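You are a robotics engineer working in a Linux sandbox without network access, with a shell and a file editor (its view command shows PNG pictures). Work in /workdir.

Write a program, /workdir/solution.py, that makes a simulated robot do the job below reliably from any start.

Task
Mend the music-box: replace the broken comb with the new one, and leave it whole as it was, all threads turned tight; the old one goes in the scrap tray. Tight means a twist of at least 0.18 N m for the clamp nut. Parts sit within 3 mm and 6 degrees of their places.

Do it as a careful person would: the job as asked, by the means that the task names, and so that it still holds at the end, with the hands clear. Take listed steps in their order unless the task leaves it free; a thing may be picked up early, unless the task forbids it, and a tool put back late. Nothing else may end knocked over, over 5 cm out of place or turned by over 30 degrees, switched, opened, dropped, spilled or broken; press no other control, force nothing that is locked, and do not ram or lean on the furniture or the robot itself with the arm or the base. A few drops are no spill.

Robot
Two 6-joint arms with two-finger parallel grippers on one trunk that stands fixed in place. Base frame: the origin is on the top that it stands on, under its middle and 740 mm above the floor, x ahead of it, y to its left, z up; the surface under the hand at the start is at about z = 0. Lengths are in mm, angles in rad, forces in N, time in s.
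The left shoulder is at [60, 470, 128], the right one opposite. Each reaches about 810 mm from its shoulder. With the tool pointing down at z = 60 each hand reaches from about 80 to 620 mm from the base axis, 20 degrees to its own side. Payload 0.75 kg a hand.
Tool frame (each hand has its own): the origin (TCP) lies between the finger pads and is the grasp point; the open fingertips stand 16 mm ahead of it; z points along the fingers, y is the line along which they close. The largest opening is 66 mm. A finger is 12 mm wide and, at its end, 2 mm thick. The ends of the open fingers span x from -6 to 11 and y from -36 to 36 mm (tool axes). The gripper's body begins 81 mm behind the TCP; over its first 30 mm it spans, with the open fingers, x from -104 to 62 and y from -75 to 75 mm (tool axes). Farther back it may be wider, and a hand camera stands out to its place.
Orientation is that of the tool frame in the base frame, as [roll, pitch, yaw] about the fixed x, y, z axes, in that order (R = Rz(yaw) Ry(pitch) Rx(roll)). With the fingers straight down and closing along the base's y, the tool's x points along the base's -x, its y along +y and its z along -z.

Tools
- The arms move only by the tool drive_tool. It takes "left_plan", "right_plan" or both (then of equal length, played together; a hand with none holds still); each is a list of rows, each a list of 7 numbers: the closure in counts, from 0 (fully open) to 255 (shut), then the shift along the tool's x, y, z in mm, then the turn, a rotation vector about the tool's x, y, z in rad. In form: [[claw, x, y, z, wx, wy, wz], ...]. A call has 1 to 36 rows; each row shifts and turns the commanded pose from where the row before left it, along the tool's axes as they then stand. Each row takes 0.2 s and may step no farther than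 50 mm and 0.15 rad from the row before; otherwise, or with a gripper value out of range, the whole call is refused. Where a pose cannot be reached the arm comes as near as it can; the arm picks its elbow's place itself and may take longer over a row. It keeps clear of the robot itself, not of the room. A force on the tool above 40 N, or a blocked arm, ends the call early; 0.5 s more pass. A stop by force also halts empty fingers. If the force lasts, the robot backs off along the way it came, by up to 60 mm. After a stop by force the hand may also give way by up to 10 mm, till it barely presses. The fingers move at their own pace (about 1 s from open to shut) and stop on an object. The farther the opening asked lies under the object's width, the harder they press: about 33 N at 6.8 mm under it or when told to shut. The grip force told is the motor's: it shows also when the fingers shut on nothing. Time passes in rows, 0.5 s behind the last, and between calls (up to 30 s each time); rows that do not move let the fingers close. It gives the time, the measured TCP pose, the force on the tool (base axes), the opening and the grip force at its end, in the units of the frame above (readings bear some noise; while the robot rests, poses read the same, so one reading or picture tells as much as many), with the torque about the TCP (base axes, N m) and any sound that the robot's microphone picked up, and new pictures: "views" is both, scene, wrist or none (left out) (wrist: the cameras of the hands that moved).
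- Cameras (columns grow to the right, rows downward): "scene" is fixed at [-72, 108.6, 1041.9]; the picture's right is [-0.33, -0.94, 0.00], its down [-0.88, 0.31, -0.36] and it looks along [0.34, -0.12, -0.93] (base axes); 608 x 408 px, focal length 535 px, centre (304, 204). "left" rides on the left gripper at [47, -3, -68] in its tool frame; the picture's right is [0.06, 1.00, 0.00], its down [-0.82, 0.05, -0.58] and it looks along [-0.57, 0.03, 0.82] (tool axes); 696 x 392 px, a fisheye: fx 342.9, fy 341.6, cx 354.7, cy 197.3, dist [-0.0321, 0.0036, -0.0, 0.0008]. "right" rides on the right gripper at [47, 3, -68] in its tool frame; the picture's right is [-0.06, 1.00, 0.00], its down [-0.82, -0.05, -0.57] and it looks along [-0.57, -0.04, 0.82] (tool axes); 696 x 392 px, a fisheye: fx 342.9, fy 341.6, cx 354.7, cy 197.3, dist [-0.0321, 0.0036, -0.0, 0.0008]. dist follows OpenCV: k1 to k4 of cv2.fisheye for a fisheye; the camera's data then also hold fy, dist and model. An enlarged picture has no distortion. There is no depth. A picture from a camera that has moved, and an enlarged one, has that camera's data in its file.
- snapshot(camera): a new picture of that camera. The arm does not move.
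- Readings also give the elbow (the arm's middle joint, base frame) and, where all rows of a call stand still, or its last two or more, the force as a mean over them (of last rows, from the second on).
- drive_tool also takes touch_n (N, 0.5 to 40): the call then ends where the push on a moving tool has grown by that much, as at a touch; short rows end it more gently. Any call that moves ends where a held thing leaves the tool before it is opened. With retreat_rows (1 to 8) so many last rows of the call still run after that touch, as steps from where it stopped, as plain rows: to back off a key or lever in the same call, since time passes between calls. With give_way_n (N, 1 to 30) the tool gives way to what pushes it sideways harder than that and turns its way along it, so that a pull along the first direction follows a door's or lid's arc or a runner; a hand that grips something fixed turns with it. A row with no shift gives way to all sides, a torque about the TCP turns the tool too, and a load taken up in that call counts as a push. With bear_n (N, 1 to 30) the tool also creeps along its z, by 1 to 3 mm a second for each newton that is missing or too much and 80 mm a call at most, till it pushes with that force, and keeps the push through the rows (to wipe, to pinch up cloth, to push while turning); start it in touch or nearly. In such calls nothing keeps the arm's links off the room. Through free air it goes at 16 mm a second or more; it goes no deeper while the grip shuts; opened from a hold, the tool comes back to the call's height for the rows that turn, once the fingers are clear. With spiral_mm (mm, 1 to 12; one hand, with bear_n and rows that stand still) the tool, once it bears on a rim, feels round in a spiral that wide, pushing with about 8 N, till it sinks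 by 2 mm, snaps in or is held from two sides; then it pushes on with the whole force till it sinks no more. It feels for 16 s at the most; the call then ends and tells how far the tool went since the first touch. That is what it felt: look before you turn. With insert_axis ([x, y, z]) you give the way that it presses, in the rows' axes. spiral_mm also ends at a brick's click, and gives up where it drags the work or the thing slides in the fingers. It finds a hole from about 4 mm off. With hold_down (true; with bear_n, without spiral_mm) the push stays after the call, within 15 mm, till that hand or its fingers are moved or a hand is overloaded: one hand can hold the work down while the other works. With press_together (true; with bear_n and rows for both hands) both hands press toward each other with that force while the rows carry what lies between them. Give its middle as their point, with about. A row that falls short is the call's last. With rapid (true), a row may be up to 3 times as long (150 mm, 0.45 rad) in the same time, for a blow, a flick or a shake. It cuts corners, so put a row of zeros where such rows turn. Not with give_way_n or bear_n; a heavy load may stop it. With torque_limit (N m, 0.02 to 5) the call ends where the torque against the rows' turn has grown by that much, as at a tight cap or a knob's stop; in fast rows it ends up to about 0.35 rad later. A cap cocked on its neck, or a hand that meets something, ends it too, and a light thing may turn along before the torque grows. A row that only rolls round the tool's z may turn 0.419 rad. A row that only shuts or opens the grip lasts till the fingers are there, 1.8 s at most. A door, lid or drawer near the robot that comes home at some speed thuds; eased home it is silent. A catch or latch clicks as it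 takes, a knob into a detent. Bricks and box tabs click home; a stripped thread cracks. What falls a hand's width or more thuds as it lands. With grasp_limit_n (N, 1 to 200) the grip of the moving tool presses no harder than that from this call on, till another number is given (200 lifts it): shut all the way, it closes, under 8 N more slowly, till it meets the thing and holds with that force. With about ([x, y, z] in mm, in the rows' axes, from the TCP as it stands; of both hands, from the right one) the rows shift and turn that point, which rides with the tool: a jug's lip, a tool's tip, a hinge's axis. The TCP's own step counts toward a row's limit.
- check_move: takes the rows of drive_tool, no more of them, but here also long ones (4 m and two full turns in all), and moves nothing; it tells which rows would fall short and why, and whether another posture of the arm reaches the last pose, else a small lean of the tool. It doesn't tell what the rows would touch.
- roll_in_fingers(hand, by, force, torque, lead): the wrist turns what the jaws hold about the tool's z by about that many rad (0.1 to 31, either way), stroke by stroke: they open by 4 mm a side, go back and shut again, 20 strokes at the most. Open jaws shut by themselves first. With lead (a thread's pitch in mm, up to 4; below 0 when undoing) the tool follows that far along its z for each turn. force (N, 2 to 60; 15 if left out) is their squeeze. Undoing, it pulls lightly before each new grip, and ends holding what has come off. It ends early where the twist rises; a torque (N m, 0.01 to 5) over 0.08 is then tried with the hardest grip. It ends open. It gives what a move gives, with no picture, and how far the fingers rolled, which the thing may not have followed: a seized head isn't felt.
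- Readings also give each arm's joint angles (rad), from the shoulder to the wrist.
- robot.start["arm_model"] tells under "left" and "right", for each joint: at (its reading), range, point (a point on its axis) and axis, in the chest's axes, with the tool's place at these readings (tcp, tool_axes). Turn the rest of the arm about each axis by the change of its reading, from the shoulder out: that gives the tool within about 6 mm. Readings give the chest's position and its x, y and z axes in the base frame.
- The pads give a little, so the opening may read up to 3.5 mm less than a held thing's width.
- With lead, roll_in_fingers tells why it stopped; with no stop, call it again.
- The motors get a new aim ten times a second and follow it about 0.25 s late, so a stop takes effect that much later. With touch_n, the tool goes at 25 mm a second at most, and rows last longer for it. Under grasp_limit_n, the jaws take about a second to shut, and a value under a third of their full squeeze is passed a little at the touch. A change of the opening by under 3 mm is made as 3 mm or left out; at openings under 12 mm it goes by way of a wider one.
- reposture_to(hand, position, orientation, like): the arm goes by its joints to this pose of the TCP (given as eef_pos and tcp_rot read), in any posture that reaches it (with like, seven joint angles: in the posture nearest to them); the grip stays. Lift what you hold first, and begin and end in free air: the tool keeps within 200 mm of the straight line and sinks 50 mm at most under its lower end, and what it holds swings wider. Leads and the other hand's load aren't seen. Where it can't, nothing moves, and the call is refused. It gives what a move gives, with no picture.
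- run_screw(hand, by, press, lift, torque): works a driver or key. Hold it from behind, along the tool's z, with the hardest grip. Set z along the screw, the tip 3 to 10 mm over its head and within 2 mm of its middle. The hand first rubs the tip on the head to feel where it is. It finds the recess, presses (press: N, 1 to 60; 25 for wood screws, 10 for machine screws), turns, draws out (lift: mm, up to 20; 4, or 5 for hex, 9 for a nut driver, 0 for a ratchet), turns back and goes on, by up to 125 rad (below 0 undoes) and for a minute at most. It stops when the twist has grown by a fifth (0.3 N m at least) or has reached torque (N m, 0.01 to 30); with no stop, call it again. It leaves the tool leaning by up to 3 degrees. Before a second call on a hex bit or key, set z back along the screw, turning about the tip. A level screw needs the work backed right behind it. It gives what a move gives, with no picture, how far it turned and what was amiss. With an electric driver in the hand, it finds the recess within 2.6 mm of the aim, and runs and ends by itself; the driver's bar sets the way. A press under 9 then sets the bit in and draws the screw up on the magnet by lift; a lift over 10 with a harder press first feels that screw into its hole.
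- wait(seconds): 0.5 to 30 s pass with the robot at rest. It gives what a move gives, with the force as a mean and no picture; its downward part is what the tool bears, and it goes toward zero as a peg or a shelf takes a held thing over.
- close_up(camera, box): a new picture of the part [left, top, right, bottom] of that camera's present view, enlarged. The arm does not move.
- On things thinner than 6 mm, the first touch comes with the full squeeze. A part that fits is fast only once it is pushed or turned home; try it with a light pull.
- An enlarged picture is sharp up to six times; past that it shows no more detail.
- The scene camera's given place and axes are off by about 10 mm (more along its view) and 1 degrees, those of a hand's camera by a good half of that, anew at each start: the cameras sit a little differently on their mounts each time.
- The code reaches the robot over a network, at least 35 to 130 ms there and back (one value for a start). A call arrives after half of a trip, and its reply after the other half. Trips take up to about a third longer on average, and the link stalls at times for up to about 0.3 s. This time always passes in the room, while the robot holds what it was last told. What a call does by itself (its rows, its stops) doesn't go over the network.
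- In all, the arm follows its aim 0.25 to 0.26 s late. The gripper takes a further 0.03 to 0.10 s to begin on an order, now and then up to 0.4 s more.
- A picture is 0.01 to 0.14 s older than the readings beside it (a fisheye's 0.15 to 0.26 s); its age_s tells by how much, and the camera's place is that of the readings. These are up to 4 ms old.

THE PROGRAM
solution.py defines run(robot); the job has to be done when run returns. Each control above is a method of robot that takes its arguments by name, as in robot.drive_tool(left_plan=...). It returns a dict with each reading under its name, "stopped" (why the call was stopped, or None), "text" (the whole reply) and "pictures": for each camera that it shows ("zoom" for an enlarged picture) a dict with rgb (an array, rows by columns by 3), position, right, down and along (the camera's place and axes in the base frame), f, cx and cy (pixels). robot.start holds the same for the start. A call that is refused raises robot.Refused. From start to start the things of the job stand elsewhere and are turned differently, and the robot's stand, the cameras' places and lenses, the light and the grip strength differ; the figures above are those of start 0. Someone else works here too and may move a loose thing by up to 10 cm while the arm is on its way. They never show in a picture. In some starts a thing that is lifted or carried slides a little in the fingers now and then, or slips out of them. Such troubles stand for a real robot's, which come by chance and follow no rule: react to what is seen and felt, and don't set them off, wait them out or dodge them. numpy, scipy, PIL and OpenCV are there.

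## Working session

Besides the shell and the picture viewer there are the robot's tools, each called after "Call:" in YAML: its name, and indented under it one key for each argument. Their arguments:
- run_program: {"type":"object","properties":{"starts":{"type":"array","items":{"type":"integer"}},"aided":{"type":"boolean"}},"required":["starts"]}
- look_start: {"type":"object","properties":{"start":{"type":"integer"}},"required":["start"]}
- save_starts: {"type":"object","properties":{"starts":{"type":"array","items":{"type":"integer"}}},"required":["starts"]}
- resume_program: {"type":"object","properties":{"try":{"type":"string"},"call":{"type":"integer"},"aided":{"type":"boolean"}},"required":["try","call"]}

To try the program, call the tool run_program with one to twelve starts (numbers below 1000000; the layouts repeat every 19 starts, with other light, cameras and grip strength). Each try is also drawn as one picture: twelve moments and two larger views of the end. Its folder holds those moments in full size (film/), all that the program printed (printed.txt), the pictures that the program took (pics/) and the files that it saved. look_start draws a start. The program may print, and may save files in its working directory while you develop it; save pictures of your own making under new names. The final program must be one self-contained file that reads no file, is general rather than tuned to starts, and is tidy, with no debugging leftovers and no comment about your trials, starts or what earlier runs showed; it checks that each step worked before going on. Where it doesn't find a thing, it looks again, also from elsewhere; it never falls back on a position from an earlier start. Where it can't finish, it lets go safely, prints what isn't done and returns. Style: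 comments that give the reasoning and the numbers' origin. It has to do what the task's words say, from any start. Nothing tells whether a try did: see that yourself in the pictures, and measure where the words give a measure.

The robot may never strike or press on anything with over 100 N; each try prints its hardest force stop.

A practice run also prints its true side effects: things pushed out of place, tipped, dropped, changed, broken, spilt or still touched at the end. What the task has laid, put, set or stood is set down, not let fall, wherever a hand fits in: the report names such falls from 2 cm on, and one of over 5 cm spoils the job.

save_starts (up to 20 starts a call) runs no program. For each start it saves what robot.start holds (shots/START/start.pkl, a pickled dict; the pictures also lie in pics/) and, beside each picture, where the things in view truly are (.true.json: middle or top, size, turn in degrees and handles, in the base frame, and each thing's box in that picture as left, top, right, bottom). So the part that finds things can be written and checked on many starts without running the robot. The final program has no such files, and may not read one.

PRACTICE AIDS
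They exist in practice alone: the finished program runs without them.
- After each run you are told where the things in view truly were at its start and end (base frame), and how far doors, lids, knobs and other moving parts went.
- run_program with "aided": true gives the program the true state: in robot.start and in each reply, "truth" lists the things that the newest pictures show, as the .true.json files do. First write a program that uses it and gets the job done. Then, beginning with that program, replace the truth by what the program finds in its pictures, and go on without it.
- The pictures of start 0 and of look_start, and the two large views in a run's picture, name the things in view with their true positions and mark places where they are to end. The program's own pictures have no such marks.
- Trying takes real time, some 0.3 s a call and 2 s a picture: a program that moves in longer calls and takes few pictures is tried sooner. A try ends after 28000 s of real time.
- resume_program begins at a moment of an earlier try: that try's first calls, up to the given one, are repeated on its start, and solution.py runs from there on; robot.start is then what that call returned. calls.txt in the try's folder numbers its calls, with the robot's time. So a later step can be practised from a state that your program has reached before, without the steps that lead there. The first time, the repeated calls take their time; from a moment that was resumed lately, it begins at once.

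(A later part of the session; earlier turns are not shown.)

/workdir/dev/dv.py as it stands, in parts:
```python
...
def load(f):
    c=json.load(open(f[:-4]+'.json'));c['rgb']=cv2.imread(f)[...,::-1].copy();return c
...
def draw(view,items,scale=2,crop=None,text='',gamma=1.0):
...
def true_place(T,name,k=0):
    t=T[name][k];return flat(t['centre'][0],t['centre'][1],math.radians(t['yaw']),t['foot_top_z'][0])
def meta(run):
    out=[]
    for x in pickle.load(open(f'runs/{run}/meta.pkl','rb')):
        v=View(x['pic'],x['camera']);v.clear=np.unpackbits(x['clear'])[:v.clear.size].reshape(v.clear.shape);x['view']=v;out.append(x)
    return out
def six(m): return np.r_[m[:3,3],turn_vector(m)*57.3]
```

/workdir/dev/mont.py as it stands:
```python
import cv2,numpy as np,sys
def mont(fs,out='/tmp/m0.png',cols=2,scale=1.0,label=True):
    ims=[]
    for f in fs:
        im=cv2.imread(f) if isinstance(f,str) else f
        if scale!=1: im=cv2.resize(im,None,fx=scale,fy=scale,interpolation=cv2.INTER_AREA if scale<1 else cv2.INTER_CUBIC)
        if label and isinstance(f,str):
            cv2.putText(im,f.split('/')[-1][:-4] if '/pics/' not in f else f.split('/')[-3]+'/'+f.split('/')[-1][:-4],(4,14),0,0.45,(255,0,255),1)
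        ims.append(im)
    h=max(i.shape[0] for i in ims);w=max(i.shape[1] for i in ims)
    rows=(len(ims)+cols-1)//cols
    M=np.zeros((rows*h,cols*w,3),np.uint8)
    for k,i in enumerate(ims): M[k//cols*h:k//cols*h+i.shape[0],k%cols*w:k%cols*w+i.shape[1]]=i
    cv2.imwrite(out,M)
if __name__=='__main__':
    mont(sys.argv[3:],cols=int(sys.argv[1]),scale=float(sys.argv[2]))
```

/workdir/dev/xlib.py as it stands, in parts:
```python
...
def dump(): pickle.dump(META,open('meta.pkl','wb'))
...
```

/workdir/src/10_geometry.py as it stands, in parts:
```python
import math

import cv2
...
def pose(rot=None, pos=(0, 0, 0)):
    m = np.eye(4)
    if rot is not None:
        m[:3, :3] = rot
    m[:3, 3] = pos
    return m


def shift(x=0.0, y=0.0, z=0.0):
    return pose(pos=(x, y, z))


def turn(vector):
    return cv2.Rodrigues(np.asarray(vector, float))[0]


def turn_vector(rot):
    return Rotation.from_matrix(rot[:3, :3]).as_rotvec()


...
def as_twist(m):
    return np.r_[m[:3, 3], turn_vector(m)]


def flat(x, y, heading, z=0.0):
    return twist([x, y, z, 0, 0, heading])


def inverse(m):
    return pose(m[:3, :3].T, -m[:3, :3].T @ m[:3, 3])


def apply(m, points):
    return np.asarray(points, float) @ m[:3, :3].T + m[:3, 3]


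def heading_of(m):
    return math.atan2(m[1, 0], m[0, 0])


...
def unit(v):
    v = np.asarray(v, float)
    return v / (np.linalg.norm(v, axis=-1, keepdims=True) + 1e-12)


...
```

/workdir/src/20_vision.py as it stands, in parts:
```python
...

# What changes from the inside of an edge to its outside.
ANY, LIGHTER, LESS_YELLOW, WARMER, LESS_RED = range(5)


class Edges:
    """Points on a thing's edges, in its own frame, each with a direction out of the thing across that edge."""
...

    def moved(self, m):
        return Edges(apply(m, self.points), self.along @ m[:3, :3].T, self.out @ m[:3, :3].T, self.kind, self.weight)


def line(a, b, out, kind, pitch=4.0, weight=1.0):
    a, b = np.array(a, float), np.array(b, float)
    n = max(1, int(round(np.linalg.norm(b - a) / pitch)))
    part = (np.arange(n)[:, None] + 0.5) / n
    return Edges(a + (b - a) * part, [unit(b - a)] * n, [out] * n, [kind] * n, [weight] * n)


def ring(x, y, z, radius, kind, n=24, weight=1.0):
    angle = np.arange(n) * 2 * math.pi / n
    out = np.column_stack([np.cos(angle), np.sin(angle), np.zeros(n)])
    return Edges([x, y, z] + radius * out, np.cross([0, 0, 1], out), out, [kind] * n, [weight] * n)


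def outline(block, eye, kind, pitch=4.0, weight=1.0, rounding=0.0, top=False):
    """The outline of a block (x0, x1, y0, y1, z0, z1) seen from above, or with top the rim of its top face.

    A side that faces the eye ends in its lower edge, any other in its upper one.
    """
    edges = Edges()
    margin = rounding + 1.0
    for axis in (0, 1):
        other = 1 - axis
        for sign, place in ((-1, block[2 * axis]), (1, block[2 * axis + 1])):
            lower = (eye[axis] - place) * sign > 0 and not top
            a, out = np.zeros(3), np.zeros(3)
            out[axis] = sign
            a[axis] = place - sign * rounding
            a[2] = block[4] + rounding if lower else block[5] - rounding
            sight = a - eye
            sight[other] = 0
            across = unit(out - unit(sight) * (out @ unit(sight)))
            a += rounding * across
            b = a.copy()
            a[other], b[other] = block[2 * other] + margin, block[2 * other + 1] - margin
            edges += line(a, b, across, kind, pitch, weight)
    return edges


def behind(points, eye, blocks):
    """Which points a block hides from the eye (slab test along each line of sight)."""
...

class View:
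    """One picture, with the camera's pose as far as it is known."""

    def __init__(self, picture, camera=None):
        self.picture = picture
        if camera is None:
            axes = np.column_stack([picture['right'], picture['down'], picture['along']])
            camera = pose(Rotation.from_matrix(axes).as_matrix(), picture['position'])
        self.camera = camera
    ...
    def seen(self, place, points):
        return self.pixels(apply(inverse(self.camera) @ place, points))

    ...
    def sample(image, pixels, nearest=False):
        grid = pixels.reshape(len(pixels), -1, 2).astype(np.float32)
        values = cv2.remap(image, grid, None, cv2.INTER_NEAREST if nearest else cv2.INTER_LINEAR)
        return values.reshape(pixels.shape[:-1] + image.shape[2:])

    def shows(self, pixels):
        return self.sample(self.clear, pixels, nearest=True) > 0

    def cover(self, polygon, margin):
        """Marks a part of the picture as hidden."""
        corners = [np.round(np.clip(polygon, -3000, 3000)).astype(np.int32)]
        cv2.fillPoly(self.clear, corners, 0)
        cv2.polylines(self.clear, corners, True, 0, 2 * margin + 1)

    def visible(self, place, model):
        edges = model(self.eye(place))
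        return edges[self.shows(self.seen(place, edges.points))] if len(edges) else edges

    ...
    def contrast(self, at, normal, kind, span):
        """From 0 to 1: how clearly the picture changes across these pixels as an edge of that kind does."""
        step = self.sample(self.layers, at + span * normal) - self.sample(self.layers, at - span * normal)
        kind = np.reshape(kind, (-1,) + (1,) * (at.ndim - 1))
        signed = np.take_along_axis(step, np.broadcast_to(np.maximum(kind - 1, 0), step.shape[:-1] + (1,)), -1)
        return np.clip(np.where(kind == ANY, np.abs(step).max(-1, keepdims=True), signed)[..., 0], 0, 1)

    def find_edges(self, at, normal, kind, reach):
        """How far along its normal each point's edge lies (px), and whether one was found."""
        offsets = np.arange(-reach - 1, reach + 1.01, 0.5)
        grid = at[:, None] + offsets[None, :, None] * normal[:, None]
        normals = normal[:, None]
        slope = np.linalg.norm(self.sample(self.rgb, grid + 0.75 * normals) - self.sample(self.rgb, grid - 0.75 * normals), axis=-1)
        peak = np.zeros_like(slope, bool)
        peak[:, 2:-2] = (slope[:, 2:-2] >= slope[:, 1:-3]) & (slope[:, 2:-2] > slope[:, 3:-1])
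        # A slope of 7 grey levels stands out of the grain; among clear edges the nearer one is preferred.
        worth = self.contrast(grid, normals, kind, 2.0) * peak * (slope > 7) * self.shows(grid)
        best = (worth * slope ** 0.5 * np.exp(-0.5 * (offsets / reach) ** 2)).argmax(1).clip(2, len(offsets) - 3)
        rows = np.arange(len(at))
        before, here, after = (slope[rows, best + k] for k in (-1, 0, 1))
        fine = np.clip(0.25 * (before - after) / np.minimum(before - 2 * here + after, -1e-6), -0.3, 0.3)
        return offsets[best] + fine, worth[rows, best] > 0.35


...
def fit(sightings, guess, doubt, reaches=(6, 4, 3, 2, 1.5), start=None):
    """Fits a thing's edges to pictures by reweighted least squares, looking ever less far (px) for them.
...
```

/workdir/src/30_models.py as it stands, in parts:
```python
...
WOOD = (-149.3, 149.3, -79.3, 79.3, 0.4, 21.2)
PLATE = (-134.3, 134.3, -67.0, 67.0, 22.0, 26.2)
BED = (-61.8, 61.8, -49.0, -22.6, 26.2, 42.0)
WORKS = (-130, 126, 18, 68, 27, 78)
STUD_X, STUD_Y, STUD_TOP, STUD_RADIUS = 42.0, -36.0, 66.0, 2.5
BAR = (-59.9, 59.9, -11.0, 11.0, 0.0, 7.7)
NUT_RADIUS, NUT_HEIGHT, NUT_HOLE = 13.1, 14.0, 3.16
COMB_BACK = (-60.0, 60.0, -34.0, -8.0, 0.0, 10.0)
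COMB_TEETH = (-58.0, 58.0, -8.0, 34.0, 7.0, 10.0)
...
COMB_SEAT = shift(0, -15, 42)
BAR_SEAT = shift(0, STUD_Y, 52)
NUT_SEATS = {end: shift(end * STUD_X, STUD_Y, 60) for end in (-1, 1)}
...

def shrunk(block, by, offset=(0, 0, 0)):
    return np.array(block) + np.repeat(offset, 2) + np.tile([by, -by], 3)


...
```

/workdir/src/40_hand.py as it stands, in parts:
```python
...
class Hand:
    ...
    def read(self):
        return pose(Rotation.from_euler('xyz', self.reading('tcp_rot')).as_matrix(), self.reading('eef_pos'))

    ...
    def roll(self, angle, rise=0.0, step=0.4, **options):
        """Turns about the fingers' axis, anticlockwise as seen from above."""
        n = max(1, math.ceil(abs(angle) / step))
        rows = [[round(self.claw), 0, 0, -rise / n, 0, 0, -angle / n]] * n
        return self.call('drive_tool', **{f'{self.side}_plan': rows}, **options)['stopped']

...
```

View /tmp/m1.png

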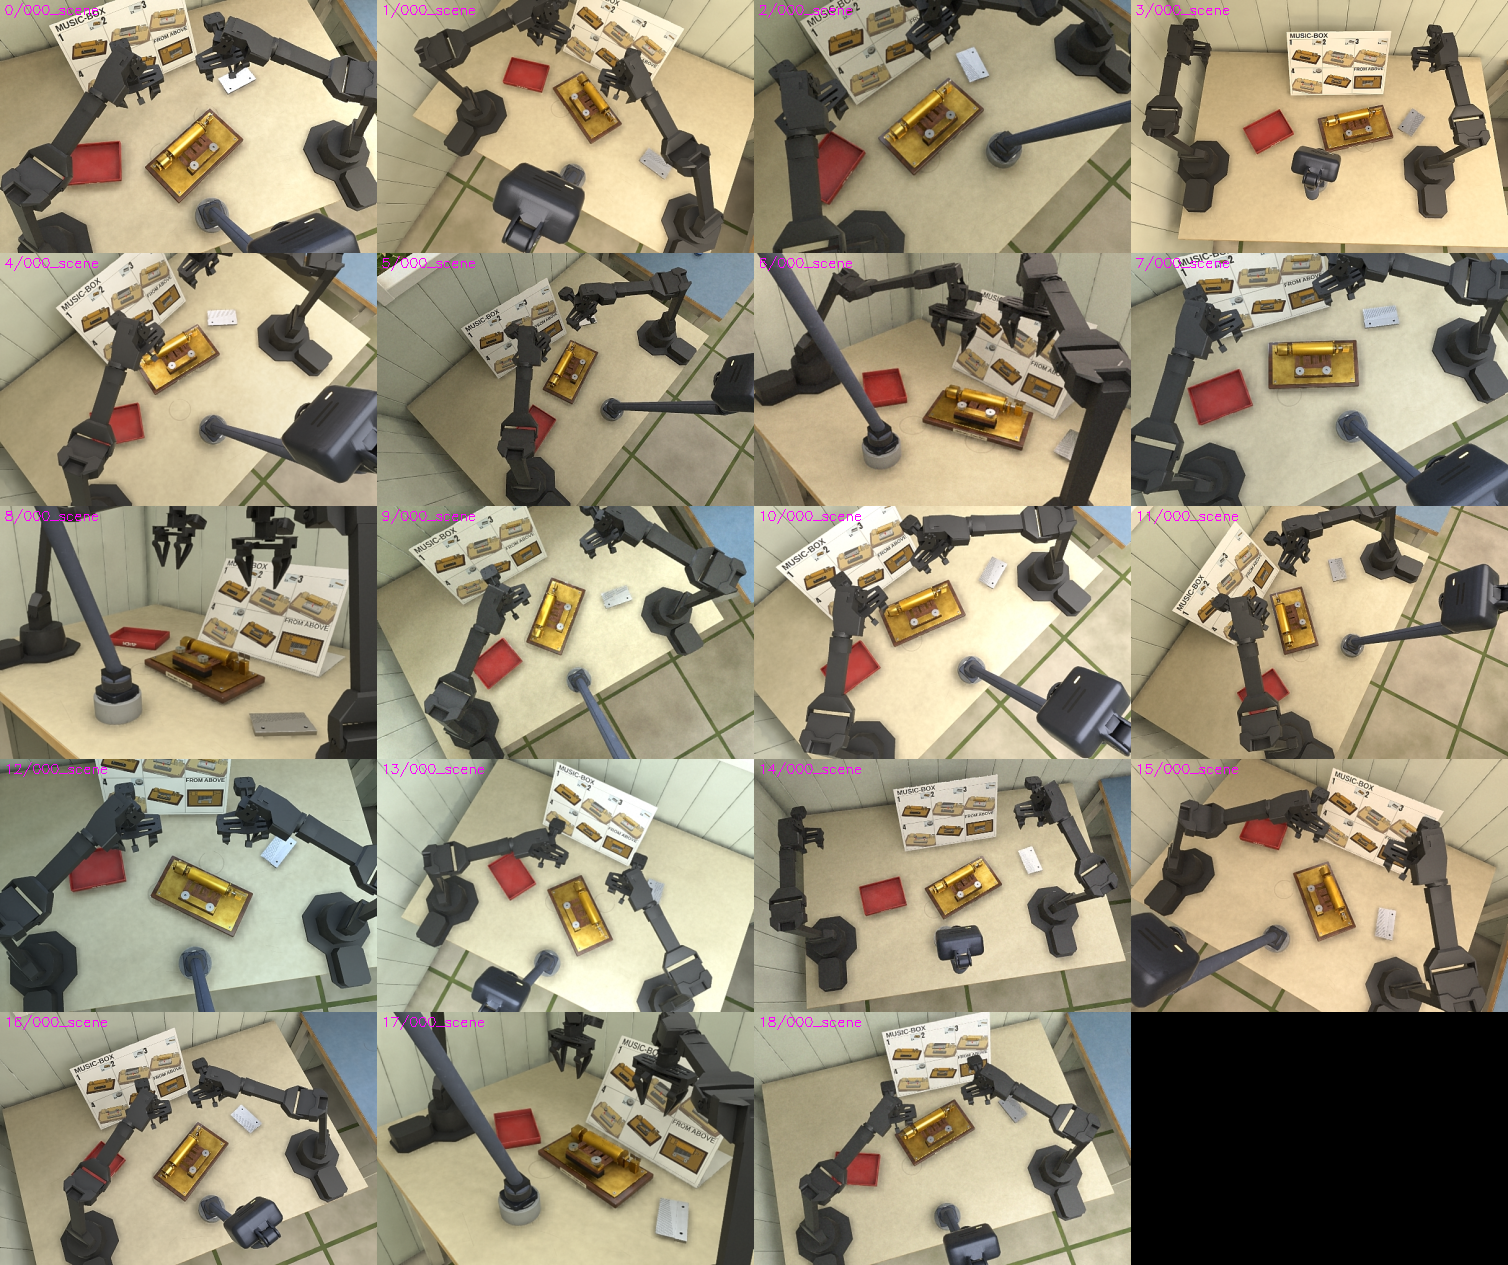

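View /tmp/m0.png

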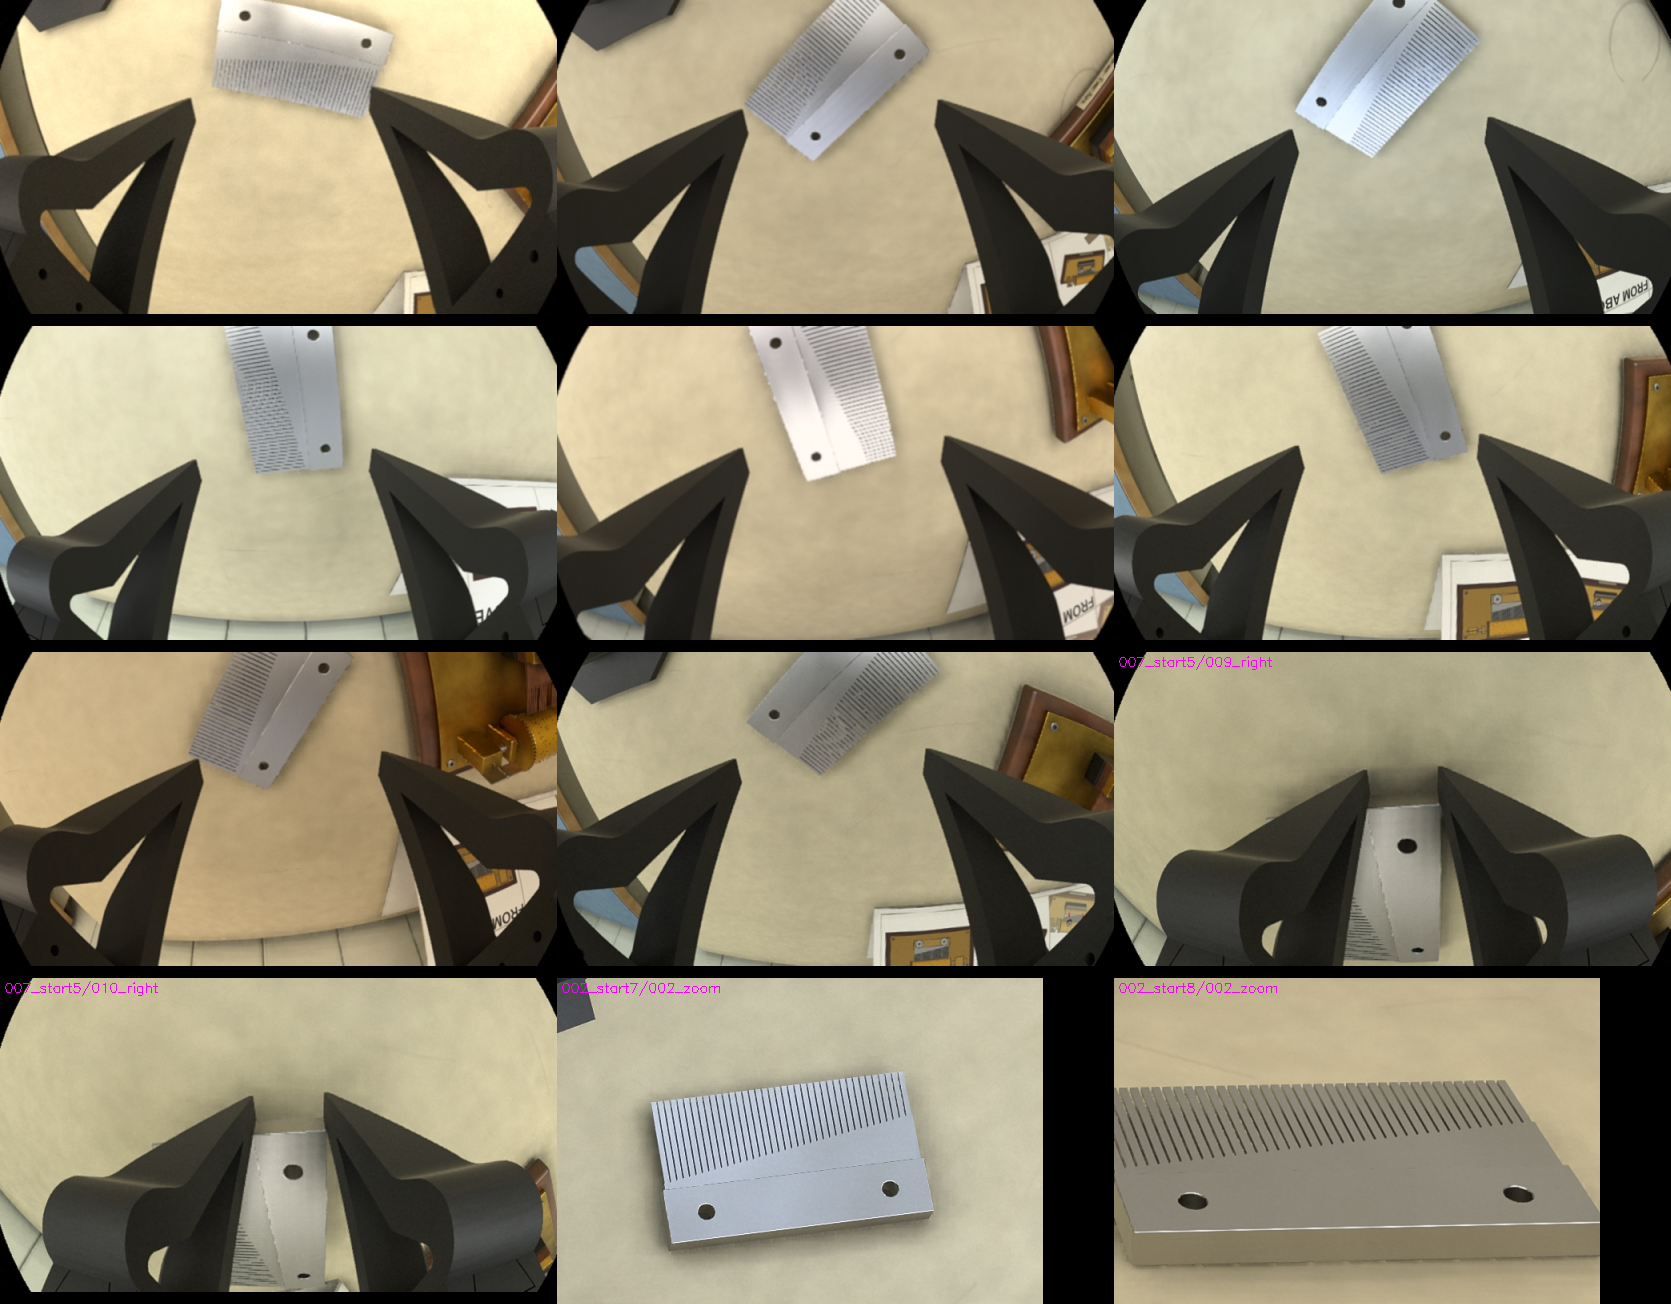

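```bash
cd /workdir && mkdir -p old && cp -r src old/src1 && cat > /tmp/a.py <<'E'
exec(open('dev/dv.py').read())
# how does the TCP's true offset go with the tool's tilt error?
W=pickle.load(open('/tmp/wviews.pkl','rb'))
A=[];B=[]
for s,x,place,share in W:
    if share<.6: continue
    g=true_place(x['truth'],'musical box');read=pose(x['R'],x['p']);true=g@inverse(place)@read
    sh=np.array([60,470 if x['side']=='left' else -470]);b=math.atan2(x['p'][1]-sh[1],x['p'][0]-sh[0]);Rb=turn([0,0,-b])
    d=Rb@(true[:3,3]-read[:3,3]);w=Rb@turn_vector(true[:3,:3]@read[:3,:3].T)*57.3
    print(s,x['side'],x['tag'],round(share,2),int(np.linalg.norm(x['p'][:2]-sh)),d,w,'resid',d-np.cross(w/57.3,[0,0,-185]))
E
python /tmp/a.py; python - <<'E'
import pickle,numpy as np
s=pickle.load(open('/workdir/shots/0/start.pkl','rb'));print(s['arm_model']['right'])
E
```

```text
1 right high 0.89 521 [-11.48  -9.76  -3.31] [0.88 2.6  6.51] resid [ -3.08 -12.6   -3.31]
1 right nut 0.67 569 [-7.11 -8.82 -0.2 ] [1.7  3.21 5.5 ] resid [  3.25 -14.31  -0.2 ]
1 right nut90 0.78 568 [ -9.59 -10.45  -3.59] [1.58 2.11 5.77] resid [ -2.79 -15.54  -3.59]
1 right end 0.73 541 [-9.27 -9.79 -3.48] [1.72 2.3  5.47] resid [ -1.85 -15.34  -3.48]
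1 left high 0.69 422 [-2.12  2.12  3.04] [-0.14  1.03  1.97] resid [1.21 2.59 3.04]
1 left nut 0.64 398 [-2.57  2.11  0.05] [-0.69  0.94  2.05] resid [0.47 4.33 0.05]
1 left nut90 0.62 397 [-2.17  3.34 -1.22] [-0.59  0.79  1.94] resid [ 0.39  5.25 -1.22]
11 right high 0.76 507 [-14.72  -6.3    4.  ] [ 4.88  0.99 -0.48] resid [-11.51 -22.05   4.  ]
11 right nut 0.69 489 [-6.93 -2.    1.33] [ 4.72  2.41 -2.28] resid [  0.85 -17.25   1.33]
11 right nut90 0.76 489 [-6.13 -4.3   2.71] [ 4.66  2.21 -2.01] resid [  0.99 -19.35   2.71]
11 right end 0.82 482 [-5.09 -3.94  1.06] [ 5.57  2.32 -2.56] resid [  2.41 -21.91   1.06]
11 left high 0.81 516 [-5.74  5.9  -1.16] [3.2  3.11 0.3 ] resid [ 4.31 -4.42 -1.16]
11 left nut 0.77 484 [-2.69  7.42  1.07] [ 3.02  2.4  -1.55] resid [ 5.05 -2.34  1.07]
11 left nut90 0.75 484 [-5.25  8.43 -1.92] [ 2.72  1.65 -1.52] resid [ 0.07 -0.37 -1.92]
11 left end 0.78 459 [-5.01  9.16 -1.03] [ 2.51  2.03 -1.85] resid [ 1.55  1.05 -1.03]
12 right high 0.76 449 [-2.04  2.29  4.43] [ 3.27 -0.99 -1.92] resid [-5.24 -8.27  4.43]
12 right nut 0.71 414 [0.06 5.44 3.58] [ 2.79 -0.91 -3.22] resid [-2.87 -3.57  3.58]
12 right nut90 0.82 413 [-2.48  3.83  0.59] [ 3.35 -1.67 -3.27] resid [-7.86 -6.98  0.59]
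12 right end 0.72 388 [-2.11  3.73  1.2 ] [ 3.59 -1.49 -3.55] resid [-6.91 -7.85  1.2 ]
12 left high 0.71 520 [-11.42   6.01   2.16] [-2.22  2.02  2.41] resid [-4.89 13.19  2.16]
12 left nut 0.69 490 [-7.93  3.88 -2.87] [-3.37  2.7   3.23] resid [ 0.78 14.77 -2.87]
12 left nut90 0.68 489 [-7.88  4.93 -2.13] [-3.1   2.48  3.34] resid [ 0.13 14.93 -2.13]
12 left end 0.68 473 [-8.12  5.32  0.35] [-2.26  2.9   3.59] resid [ 1.25 12.63  0.35]
13 right high 0.69 478 [-4.21 -7.24  2.13] [0.03 0.69 1.96] resid [-1.98 -7.34  2.13]
13 right nut 0.75 445 [-0.06 -2.44  0.44] [-0.47  0.99  1.9 ] resid [ 3.12 -0.92  0.44]
13 right nut90 0.8 445 [-3.34 -3.82 -1.93] [-0.1   0.19  1.96] resid [-2.74 -3.48 -1.93]
13 right end 0.74 419 [-2.69 -4.1  -1.79] [0.16 0.42 2.05] resid [-1.33 -4.62 -1.79]
13 left high 0.72 502 [ 1.48 -6.4   3.03] [-0.52 -1.83  1.5 ] resid [-4.42 -4.71  3.03]
13 left nut 0.63 476 [ 3.62 -8.38  0.59] [-0.12 -1.39  1.59] resid [-0.85 -7.99  0.59]
13 left nut90 0.61 475 [ 4.15 -5.86 -0.94] [-1.46 -1.78  1.24] resid [-1.59 -1.16 -0.94]
14 right high 0.72 370 [-12.87  -3.26   8.6 ] [ 3.85  0.87 -0.42] resid [-10.06 -15.69   8.6 ]
14 right nut 0.66 339 [-5.67  1.39  5.53] [ 3.82  1.93 -1.53] resid [  0.57 -10.94   5.53]
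14 right nut90 0.74 338 [-5.75 -2.22  2.7 ] [ 5.15  1.82 -1.6 ] resid [  0.12 -18.85   2.7 ]
14 right end 0.79 321 [-4.9  -1.61  3.3 ] [ 4.68  2.01 -1.7 ] resid [  1.58 -16.73   3.3 ]
14 left high 0.94 523 [-6.29 21.56 12.33] [-3.9  -3.66 -2.97] resid [-18.1   34.17  12.33]
14 left nut 0.67 564 [-0.24 -5.93  6.29] [-5.18 -1.46 -1.26] resid [-4.94 10.81  6.29]
14 left nut90 0.73 563 [-1.88 -5.32  4.16] [-5.45 -2.22 -1.26] resid [-9.06 12.29  4.16]
14 left end 0.69 535 [-0.82 -5.82  3.64] [-5.67 -2.22 -0.51] resid [-7.98 12.47  3.64]
18 right high 0.77 486 [-2.08 -3.26  0.73] [-1.04  1.19  2.33] resid [1.75 0.09 0.73]
18 right nut 0.74 459 [-2.45 -3.35 -0.57] [-1.16  1.32  2.72] resid [ 1.81  0.39 -0.57]
18 right nut90 0.88 457 [-2.08 -6.29 -3.45] [-0.26  1.78  2.7 ] resid [ 3.67 -5.44 -3.45]
18 right end 0.81 440 [-0.3  -5.77 -3.18] [-0.43  2.37  2.81] resid [ 7.36 -4.37 -3.18]
18 left high 0.85 522 [-1.31 -0.85 -2.44] [ 2.72  0.75 -1.64] resid [ 1.11 -9.63 -2.44]
18 left nut 0.78 542 [2.41 0.17 3.6 ] [ 2.38 -0.22 -3.19] resid [ 1.69 -7.51  3.6 ]
18 left nut90 0.79 542 [ 1.68  2.66 -2.53] [ 2.08 -0.04 -2.95] resid [ 1.55 -4.04 -2.53]
18 left end 0.73 516 [ 2.42  2.43 -0.46] [ 2.02 -0.02 -3.47] resid [ 2.36 -4.1  -0.46]
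3 right high 0.83 330 [ 4.72 14.59  6.87] [ 3.84 -4.04 -3.5 ] resid [-8.31  2.2   6.87]
3 right nut 0.8 296 [ 7.67 18.39  4.6 ] [ 3.96 -3.16 -4.53] resid [-2.52  5.6   4.6 ]
3 right nut90 0.76 294 [ 5.9  14.49  2.64] [ 4.64 -3.87 -4.71] resid [-6.58 -0.48  2.64]
3 right end 0.73 276 [ 5.33 15.67  3.44] [ 4.64 -3.55 -4.59] resid [-6.13  0.7   3.44]
3 left high 1.0 521 [-2.29  0.74 -2.31] [ 0.16 -3.53 -1.74] resid [-13.68   0.23  -2.31]
3 left nut 0.94 533 [ 2.24 -4.86  1.4 ] [ 1.08 -2.41 -1.31] resid [-5.55 -8.34  1.4 ]
3 left nut90 0.78 543 [ 2.7  -5.68  1.35] [ 0.63 -2.12 -0.96] resid [-4.15 -7.71  1.35]
3 left end 0.78 574 [ 3.8  -4.86 -0.38] [-0.11 -2.32 -1.07] resid [-3.7  -4.52 -0.38]
8 right high 0.77 496 [4.15 0.79 2.11] [-3.09 -0.1  -1.29] resid [ 3.83 10.78  2.11]
8 right nut 0.72 455 [ 4.4   0.65 -0.63] [-2.64  0.63  0.5 ] resid [ 6.44  9.18 -0.63]
8 right nut90 0.81 453 [ 2.79 -1.97 -1.72] [-2.02 -0.32  0.64] resid [ 1.77  4.54 -1.72]
8 right end 0.79 427 [ 3.31 -1.37 -2.04] [-1.89 -0.23  0.98] resid [ 2.57  4.75 -2.04]
8 left high 0.74 506 [-11.41   6.83   6.16] [-3.21  2.08 -6.24] resid [-4.69 17.2   6.16]
8 left nut 0.7 464 [-8.08  6.16  0.99] [-4.6   2.02 -5.13] resid [-1.57 21.01  0.99]
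8 left nut90 0.76 463 [-8.53  6.91  1.42] [-3.96  1.97 -4.6 ] resid [-2.17 19.69  1.42]
8 left end 0.71 440 [-8.11  6.95  1.99] [-3.74  2.52 -4.68] resid [ 0.02 19.04  1.99]
{'at': [0.89919, 0.25464, 0.0, 1.12993, 0.00052, 1.76941, 0.89256], 'range': [[-3.05433, 3.05433], [-1.81514, 1.22173], [0.0, 0.0], [0.03491, 3.10669], [-3.05433, 3.05433], [-1.8326, 2.19911], [-3.05433, 3.05433]], 'point': [[60.0, -470.0, -48.0], [60.0, -470.0, 0.0], [60.0, -470.0, 0.0], [142.9, -365.7, 275.4], [265.2, -211.9, 312.4], [326.4, -134.9, 330.9], [325.5, -135.9, 226.2]], 'axis': [[0.0, 0.0, 1.0], [-0.7828, 0.6223, 0.0], [0.0, 0.0, 0.0], [-0.7828, 0.6223, 0.0], [0.6115, 0.7693, 0.1852], [-0.7829, 0.6222, 0.0005], [-0.0081, -0.0093, -0.9999]], 'slides': [False, False, False, False, False, False, False], 'tcp': [324.8, -136.8, 131.2], 'tool_axes': [[-1.0, -0.0059, 0.0074], [-0.006, 0.9999, -0.0093], [-0.0073, -0.0093, -0.9999]]}
```

```bash
cd /workdir && python - <<'E'
import re
s=open('src/20_vision.py').read()
s=s.replace('''# What changes from the inside of an edge to its outside.
ANY, LIGHTER, LESS_YELLOW, WARMER, LESS_RED = range(5)
''','''# What changes from the inside of an edge to its outside. Kinds can be combined with |.
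LIGHTER, LESS_YELLOW, WARMER, LESS_RED, DARKER, YELLOWER, COOLER, REDDER = (1 << k for k in range(8))
ANY = 255
''')
s=s.replace('''def outline(block''','''def upright(x, y, z0, z1, radius, eye, kind, pitch=2.0, weight=1.0):
    """The two sides of an upright rod."""
    side = unit([y - eye[1], eye[0] - x, 0])
    return sum((line([x, y, z0] + radius * out, [x, y, z1] + radius * out, out, kind, pitch, weight) for out in (side, -side)), Edges())


def outline(block''')
s=s.replace('''class View:''','''def clarity(step, kind):
    """From 0 to 1: how clearly these steps in a picture's layers are those of edges of these kinds."""
    wanted = (np.asarray(kind)[..., None] >> np.arange(8)) & 1
    return np.minimum((np.concatenate([step, -step], -1) * wanted.astype(np.float32)).max(-1).clip(0), 1)


class View:''')
a=s.index('        """From 0 to 1: how clearly the picture changes');b=s.index('    def find_edges')
s=s[:a]+'''        step = self.sample(self.layers, at + span * normal) - self.sample(self.layers, at - span * normal)
        return clarity(step, np.reshape(kind, (-1,) + (1,) * (at.ndim - 2)))

'''+s[b:]
s=s.replace('''    def moved(self, m):
        return Edges(apply(m, self.points), self.along @ m[:3, :3].T, self.out @ m[:3, :3].T, self.kind, self.weight)''','''    def moved(self, m, trust=1.0):
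        return Edges(apply(m, self.points), self.along @ m[:3, :3].T, self.out @ m[:3, :3].T, self.kind, trust * self.weight)''')
s=s.replace('''    def visible(self''','''    def without(self, place, blocks):
        """The same view with a thing's blocks marked as hidden."""
        view = copy.copy(self)
        view.clear = self.clear.copy()
        for block in blocks:
            # The fisheye bends straight edges, so a long block is covered piece by piece.
            cuts = np.linspace(block[0], block[1], 5)
            for piece in zip(cuts, cuts[1:]):
                corners = self.seen(place, list(itertools.product(piece, block[2:4], block[4:])))
                view.cover(cv2.convexHull(corners.astype(np.float32))[:, 0], 4)
        return view

    def visible(self''')
s+='''

def scan(view, model, centre, reach, headings, step, most=4):
    """The likeliest level places of a thing within reach of a point, at these headings, best first.

    The picture is redrawn as seen from above, once for each height at which the thing has edges. Moving the thing
    is then the same as sliding these maps.
    """
    eye = view.camera[:3, 3]
    turns = [flat(*centre[:2], heading, centre[2]) for heading in headings]
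    outlines = [model(apply(inverse(place), eye)).moved(pose(place[:3, :3])) for place in turns]
    inner = np.ceil(np.broadcast_to(reach, 2) / step).astype(int)
    rim = int(max(np.abs(edges.points[:, :2]).max() for edges in outlines) / step) + 1
    xs, ys = np.meshgrid(*(centre[k] + step * np.arange(-inner[k] - rim, inner[k] + rim + 1) for k in (0, 1)), indexing='ij')

    @functools.cache
    def redrawn(height):
        pixels = view.seen(np.eye(4), np.stack([xs, ys, np.full_like(xs, centre[2] + height)], -1))
        return view.sample(view.layers, pixels), cv2.erode(view.shows(pixels).astype(np.float32), np.ones((3, 3)))

    @functools.cache
    def edge_map(height, way, kind):
        layers, shown = redrawn(height)
        return clarity(np.roll(layers, (-way[0], -way[1]), (0, 1)) - np.roll(layers, way, (0, 1)), kind) * shown

    found = []
    for place, edges in zip(turns, outlines):
        total, weights = np.zeros((2, *(2 * inner + 1)), np.float32)
        cells = np.round(edges.points[:, :2] / step).astype(int) + rim
        ways = np.round(1.6 * unit(edges.out[:, :2])).astype(int)
        for (i, j), z, way, kind, weight in zip(cells, np.round(edges.points[:, 2] / 4) * 4, ways, edges.kind, edges.weight):
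            window = np.s_[i:i + total.shape[0], j:j + total.shape[1]]
            total += weight * edge_map(z, tuple(way), kind)[window]
            weights += weight * redrawn(z)[1][window]
        # A thing that is mostly out of sight counts for less.
        score = total / (0.8 * weights + 0.2 * edges.weight.sum())
        peaks = np.argwhere(score == cv2.dilate(score, np.ones((7, 7))))
        for cell in peaks[np.argsort(-score[tuple(peaks.T)])[:most]]:
            found.append((score[tuple(cell)], shift(*(cell - inner) * step) @ place))
    best = []
    for score, place in sorted(found, key=lambda f: -f[0]):
        if len(best) < most and all(np.linalg.norm(as_twist(inverse(other) @ place) / np.repeat([4 * step, 0.2], 3)) > 1 for _, other in best):
            best.append((score, place))
    return best
'''
open('src/20_vision.py','w').write(s)
g=open('src/10_geometry.py').read()
g=g.replace('import math\n','import copy\nimport functools\nimport itertools\nimport math\n')
open('src/10_geometry.py','w').write(g)

m=open('src/30_models.py').read()
a=m.index('def shrunk')
m=m[:a]+'''def shrunk(block, by):
    return np.array(block) + np.tile([by, -by], 3)


def box_edges(eye):
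    edges = outline(WOOD, eye, LIGHTER, 6, rounding=3.7) + outline(PLATE, eye, LESS_YELLOW, 6) + outline(BED, eye, WARMER)
    for end in (-1, 1):
        edges += ring(end * SCREW_X, -SCREW_Y, SCREW_TOP, 1.6, LIGHTER, 8) + ring(end * SCREW_X, SCREW_Y, SCREW_TOP, 1.6, LIGHTER, 8)
        edges += upright(end * STUD_X, STUD_Y, BED[5] + 1, STUD_TOP - 1.5, STUD_RADIUS, eye, ANY)
        edges += ring(end * STUD_X, STUD_Y, STUD_TOP, STUD_TIP, ANY, 8)
    return edges


def comb_edges(kind, eye):
    """The rim of the comb's top and its two holes. Its sides mirror what lies around them, so they make no edges."""
    (_, length, rear, step, _, top), (_, span, _, front, _, _) = COMB_BACK, COMB_TEETH
    edges = line([1 - length, rear, top], [length - 1, rear, top], [0, -1, 0], kind, 3)
    edges += line([1 - span, front, top], [span - 1, front, top], [0, 1, 0], kind, 5)
    for end in (-1, 1):
        edges += line([end * length, rear + 1, top], [end * length, step - 1, top], [end, 0, 0], kind, 2)
        edges += line([end * span, step + 1, top], [end * span, front - 1, top], [end, 0, 0], kind, 4)
        edges += ring(end * STUD_X, COMB_HOLE_Y, top, HOLE_RADIUS, LIGHTER, 14)
    return edges


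def bar_edges(eye):
    edges = outline(BAR, eye, LESS_YELLOW | REDDER, 3)
    for end in (-1, 1):
        edges += ring(end * STUD_X, 0, BAR[5], HOLE_RADIUS, LIGHTER, 14)
    return edges


def nut_edges(eye):
    return ring(0, 0, NUT_HEIGHT, NUT_RADIUS, WARMER, 32) + ring(0, 0, NUT_HEIGHT, NUT_HOLE, LIGHTER, 12)


def tray_edges(eye):
    return outline(TRAY, eye, LESS_RED, 6, rounding=1.0)


class Thing:
    """A rigid thing with its edges and its bulk. It stands on the table, or its holder (the box, a hand) carries it."""

    def __init__(self, name, edges, blocks):
        self.name, self.edges, self.blocks = name, edges, blocks
        self.holder, self.local = None, None

    @property
    def place(self):
        return self.local if self.holder is None else self.holder.place @ self.local

    @place.setter
    def place(self, place):
        self.local = place if self.holder is None else inverse(self.holder.place) @ place

    def give(self, holder, local=None):
        """Passes it to another holder, where it is or at that holder's given spot."""
        place = self.place if local is None else None
        self.holder, self.local = holder, local
        if local is None:
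            self.place = place


def model_of(thing, things):
    """A thing's edges with those of the parts on it, less what it and its neighbours hide."""
    root = thing.holder if isinstance(thing.holder, Thing) else thing
    family = [(other, np.eye(4) if other is thing else other.local if other.holder is thing else inverse(thing.place) @ other.place)
              for other in things if root in (other, other.holder)]

    def model(eye):
        edges = thing.edges(eye)
        for part, place in family:
            if part.holder is thing:
                # Parts have play on their studs, so they count for less.
                edges += part.edges(apply(inverse(place), eye)).moved(place, 0.4)
        hidden = np.zeros(len(edges), bool)
        for part, place in family:
            back = inverse(place)
            hidden |= behind(apply(back, edges.points), apply(back, eye), [shrunk(block, 0.8) for block in part.blocks])
        return edges[~hidden]
    return model
'''
m=m.replace('''WORKS = (-130, 126, 18, 68, 27, 78)
STUD_X, STUD_Y, STUD_TOP, STUD_RADIUS = 42.0, -36.0, 66.0, 2.5
''','''WORKS = [(-116, 73, 21, 64, 27, 70), (-126, 120, 31, 53, 27, 62), (88, 126, 32, 52, 62, 82)]
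SCREW_X, SCREW_Y, SCREW_TOP = 125.8, 58.1, 29.0
STUD_X, STUD_Y, STUD_TOP, STUD_RADIUS, STUD_TIP = 42.0, -36.0, 69.5, 3.0, 2.0
HOLE_RADIUS, COMB_HOLE_Y = 3.5, -21.0
TRAY = (-90.0, 90.0, -65.0, 65.0, 0.0, 25.0)
''')
m=m.replace('''COMB_BACK =''','''NUT = (-11.0, 11.0, -11.0, 11.0, 0.0, NUT_HEIGHT)
COMB_BACK =''')
open('src/30_models.py','w').write(m)
E
cat >> dev/dv.py <<'E'
def mkthings(comb='old',bar=True,nuts=(-1,1),parked=()):
    box=Thing('box',box_edges,[BED,*WORKS]);box.local=np.eye(4);T=[box]
    if comb:
        c=Thing('comb',functools.partial(comb_edges,LESS_RED if comb=='old' else WARMER|DARKER),[COMB_BACK,COMB_TEETH]);c.give(box,COMB_SEAT);T.append(c)
    if bar:
        c=Thing('bar',bar_edges,[BAR]);c.give(box,BAR_SEAT);T.append(c)
    for e in nuts:
        c=Thing('nut',nut_edges,[NUT]);c.give(box,NUT_SEATS[e]);T.append(c)
    return T
E
cat > /tmp/a.py <<'E'
exec(open('dev/dv.py').read())
import time
M=meta('014_start8');ims=[];out=[]
for i in [0,1,7,9,10,13,17,24,27,28,31]:
    x=M[i];v=x['view'];T=mkthings(bar=i<24,nuts=(-1,) if i<7 else ())
    if 7<=i<=9: v=v.without(x['tool']@shift(0,0,20)@pose(turn([math.pi,0,0])),[(-14,14,-14,14,0,15)])
    m=model_of(T[0],T);g=flat(257,0,math.radians(-96));t=time.time()
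    c=scan(v,m,g[:3,3],60,heading_of(g)+np.radians([-8,-4,0,4,8]),2.5,5);t1=time.time()-t
    F=[fit([(v,m)],p,[20,20,20,.06,.06,.06],(10,6,4,3,2,1.5)) for _,p in c];f=max(F,key=lambda f:f.score)
    print(i,[round(float(s),2) for s,_ in c],[round(f.score,2) for f in F],(inverse(f.place)@x['tool'])[:3,3],six(f.place)[3:],f.spread*[1,1,1,57,57,57],round(t1,2),round(time.time()-t,2))
    ims.append(draw(v,[(m,f.place)],1.1,text=str(i)));out.append((i,f.place))
mont(ims,cols=2);pickle.dump(out,open('/tmp/o14.pkl','wb'))
E
python /tmp/a.py
```

```text
0 [0.69, 0.52, 0.47, 0.46, 0.45] [np.float64(0.7), np.float64(0.17), np.float64(0.2), np.float64(0.25), np.float64(0.17)] [-54.12 -29.54 144.13] [  2.23  -3.19 -89.19] [0.07 0.09 0.15 0.13 0.06 0.04] 0.28 0.5
1 [0.79, 0.6, 0.53, 0.52, 0.51] [np.float64(0.73), np.float64(0.39), np.float64(0.4), np.float64(0.39), np.float64(0.17)] [-42.44 -35.56  90.59] [ -0.55  -0.09 -95.33] [0.07 0.06 0.12 0.09 0.04 0.03] 0.25 0.43
7 [0.57, 0.49, 0.46, 0.43, 0.42] [np.float64(0.6), np.float64(0.14), np.float64(0.31), np.float64(0.17), np.float64(0.17)] [-97.53 -34.21 111.02] [ -0.68   0.13 -95.48] [0.08 0.09 0.13 0.11 0.07 0.04] 0.2 0.4
9 [0.57, 0.5, 0.47, 0.46, 0.46] [np.float64(0.68), np.float64(0.09), np.float64(0.16), np.float64(0.48), np.float64(0.13)] [-105.4   -36.87   53.89] [ -0.29  -0.1  -95.02] [0.06 0.11 0.27 0.11 0.14 0.05] 0.21 0.38
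10 [0.58, 0.51, 0.47, 0.46, 0.45] [np.float64(0.57), np.float64(0.2), np.float64(0.17), np.float64(0.25), np.float64(0.15)] [ -1.33 -38.05 109.58] [ -0.1    0.12 -94.36] [0.21 0.13 0.34 0.13 0.1  0.05] 0.24 0.4
13 [0.56, 0.5, 0.48, 0.43, 0.43] [np.float64(0.67), np.float64(0.22), np.float64(0.21), np.float64(0.34), np.float64(0.06)] [  3.26 -35.06  96.76] [ -2.3   -0.76 -95.25] [0.21 0.12 0.36 0.12 0.11 0.05] 0.2 0.38
17 [0.57, 0.5, 0.48, 0.46, 0.45] [np.float64(0.67), np.float64(0.22), np.float64(0.13), np.float64(0.12), np.float64(0.14)] [  0.02 -36.05  81.12] [ -2.23  -1.18 -95.04] [0.12 0.1  0.24 0.11 0.09 0.05] 0.23 0.42
24 [0.57, 0.52, 0.48, 0.48, 0.46] [np.float64(0.59), np.float64(0.26), np.float64(0.17), np.float64(0.23), np.float64(0.2)] [-55.83 -36.43 120.4 ] [ -2.9   -0.87 -97.6 ] [0.34 0.13 0.45 0.14 0.11 0.05] 0.22 0.4
27 [0.61, 0.48, 0.48, 0.47, 0.47] [np.float64(0.57), np.float64(0.28), np.float64(0.25), np.float64(0.15), np.float64(0.27)] [-61.66 -32.21  86.3 ] [ -0.46  -1.32 -94.82] [0.49 0.17 0.5  0.15 0.12 0.05] 0.21 0.39
28 [0.59, 0.52, 0.49, 0.49, 0.48] [np.float64(0.5), np.float64(0.27), np.float64(0.16), np.float64(0.27), np.float64(0.23)] [-73.32 -33.82  81.38] [  0.38  -0.52 -95.06] [0.26 0.08 0.2  0.09 0.07 0.04] 0.21 0.39
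31 [0.58, 0.52, 0.49, 0.48, 0.47] [np.float64(0.41), np.float64(0.35), np.float64(0.13), np.float64(0.3), np.float64(0.19)] [-71.25 -36.06  79.33] [  0.84  -0.23 -95.3 ] [0.47 0.16 0.46 0.18 0.13 0.06] 0.22 0.4
```

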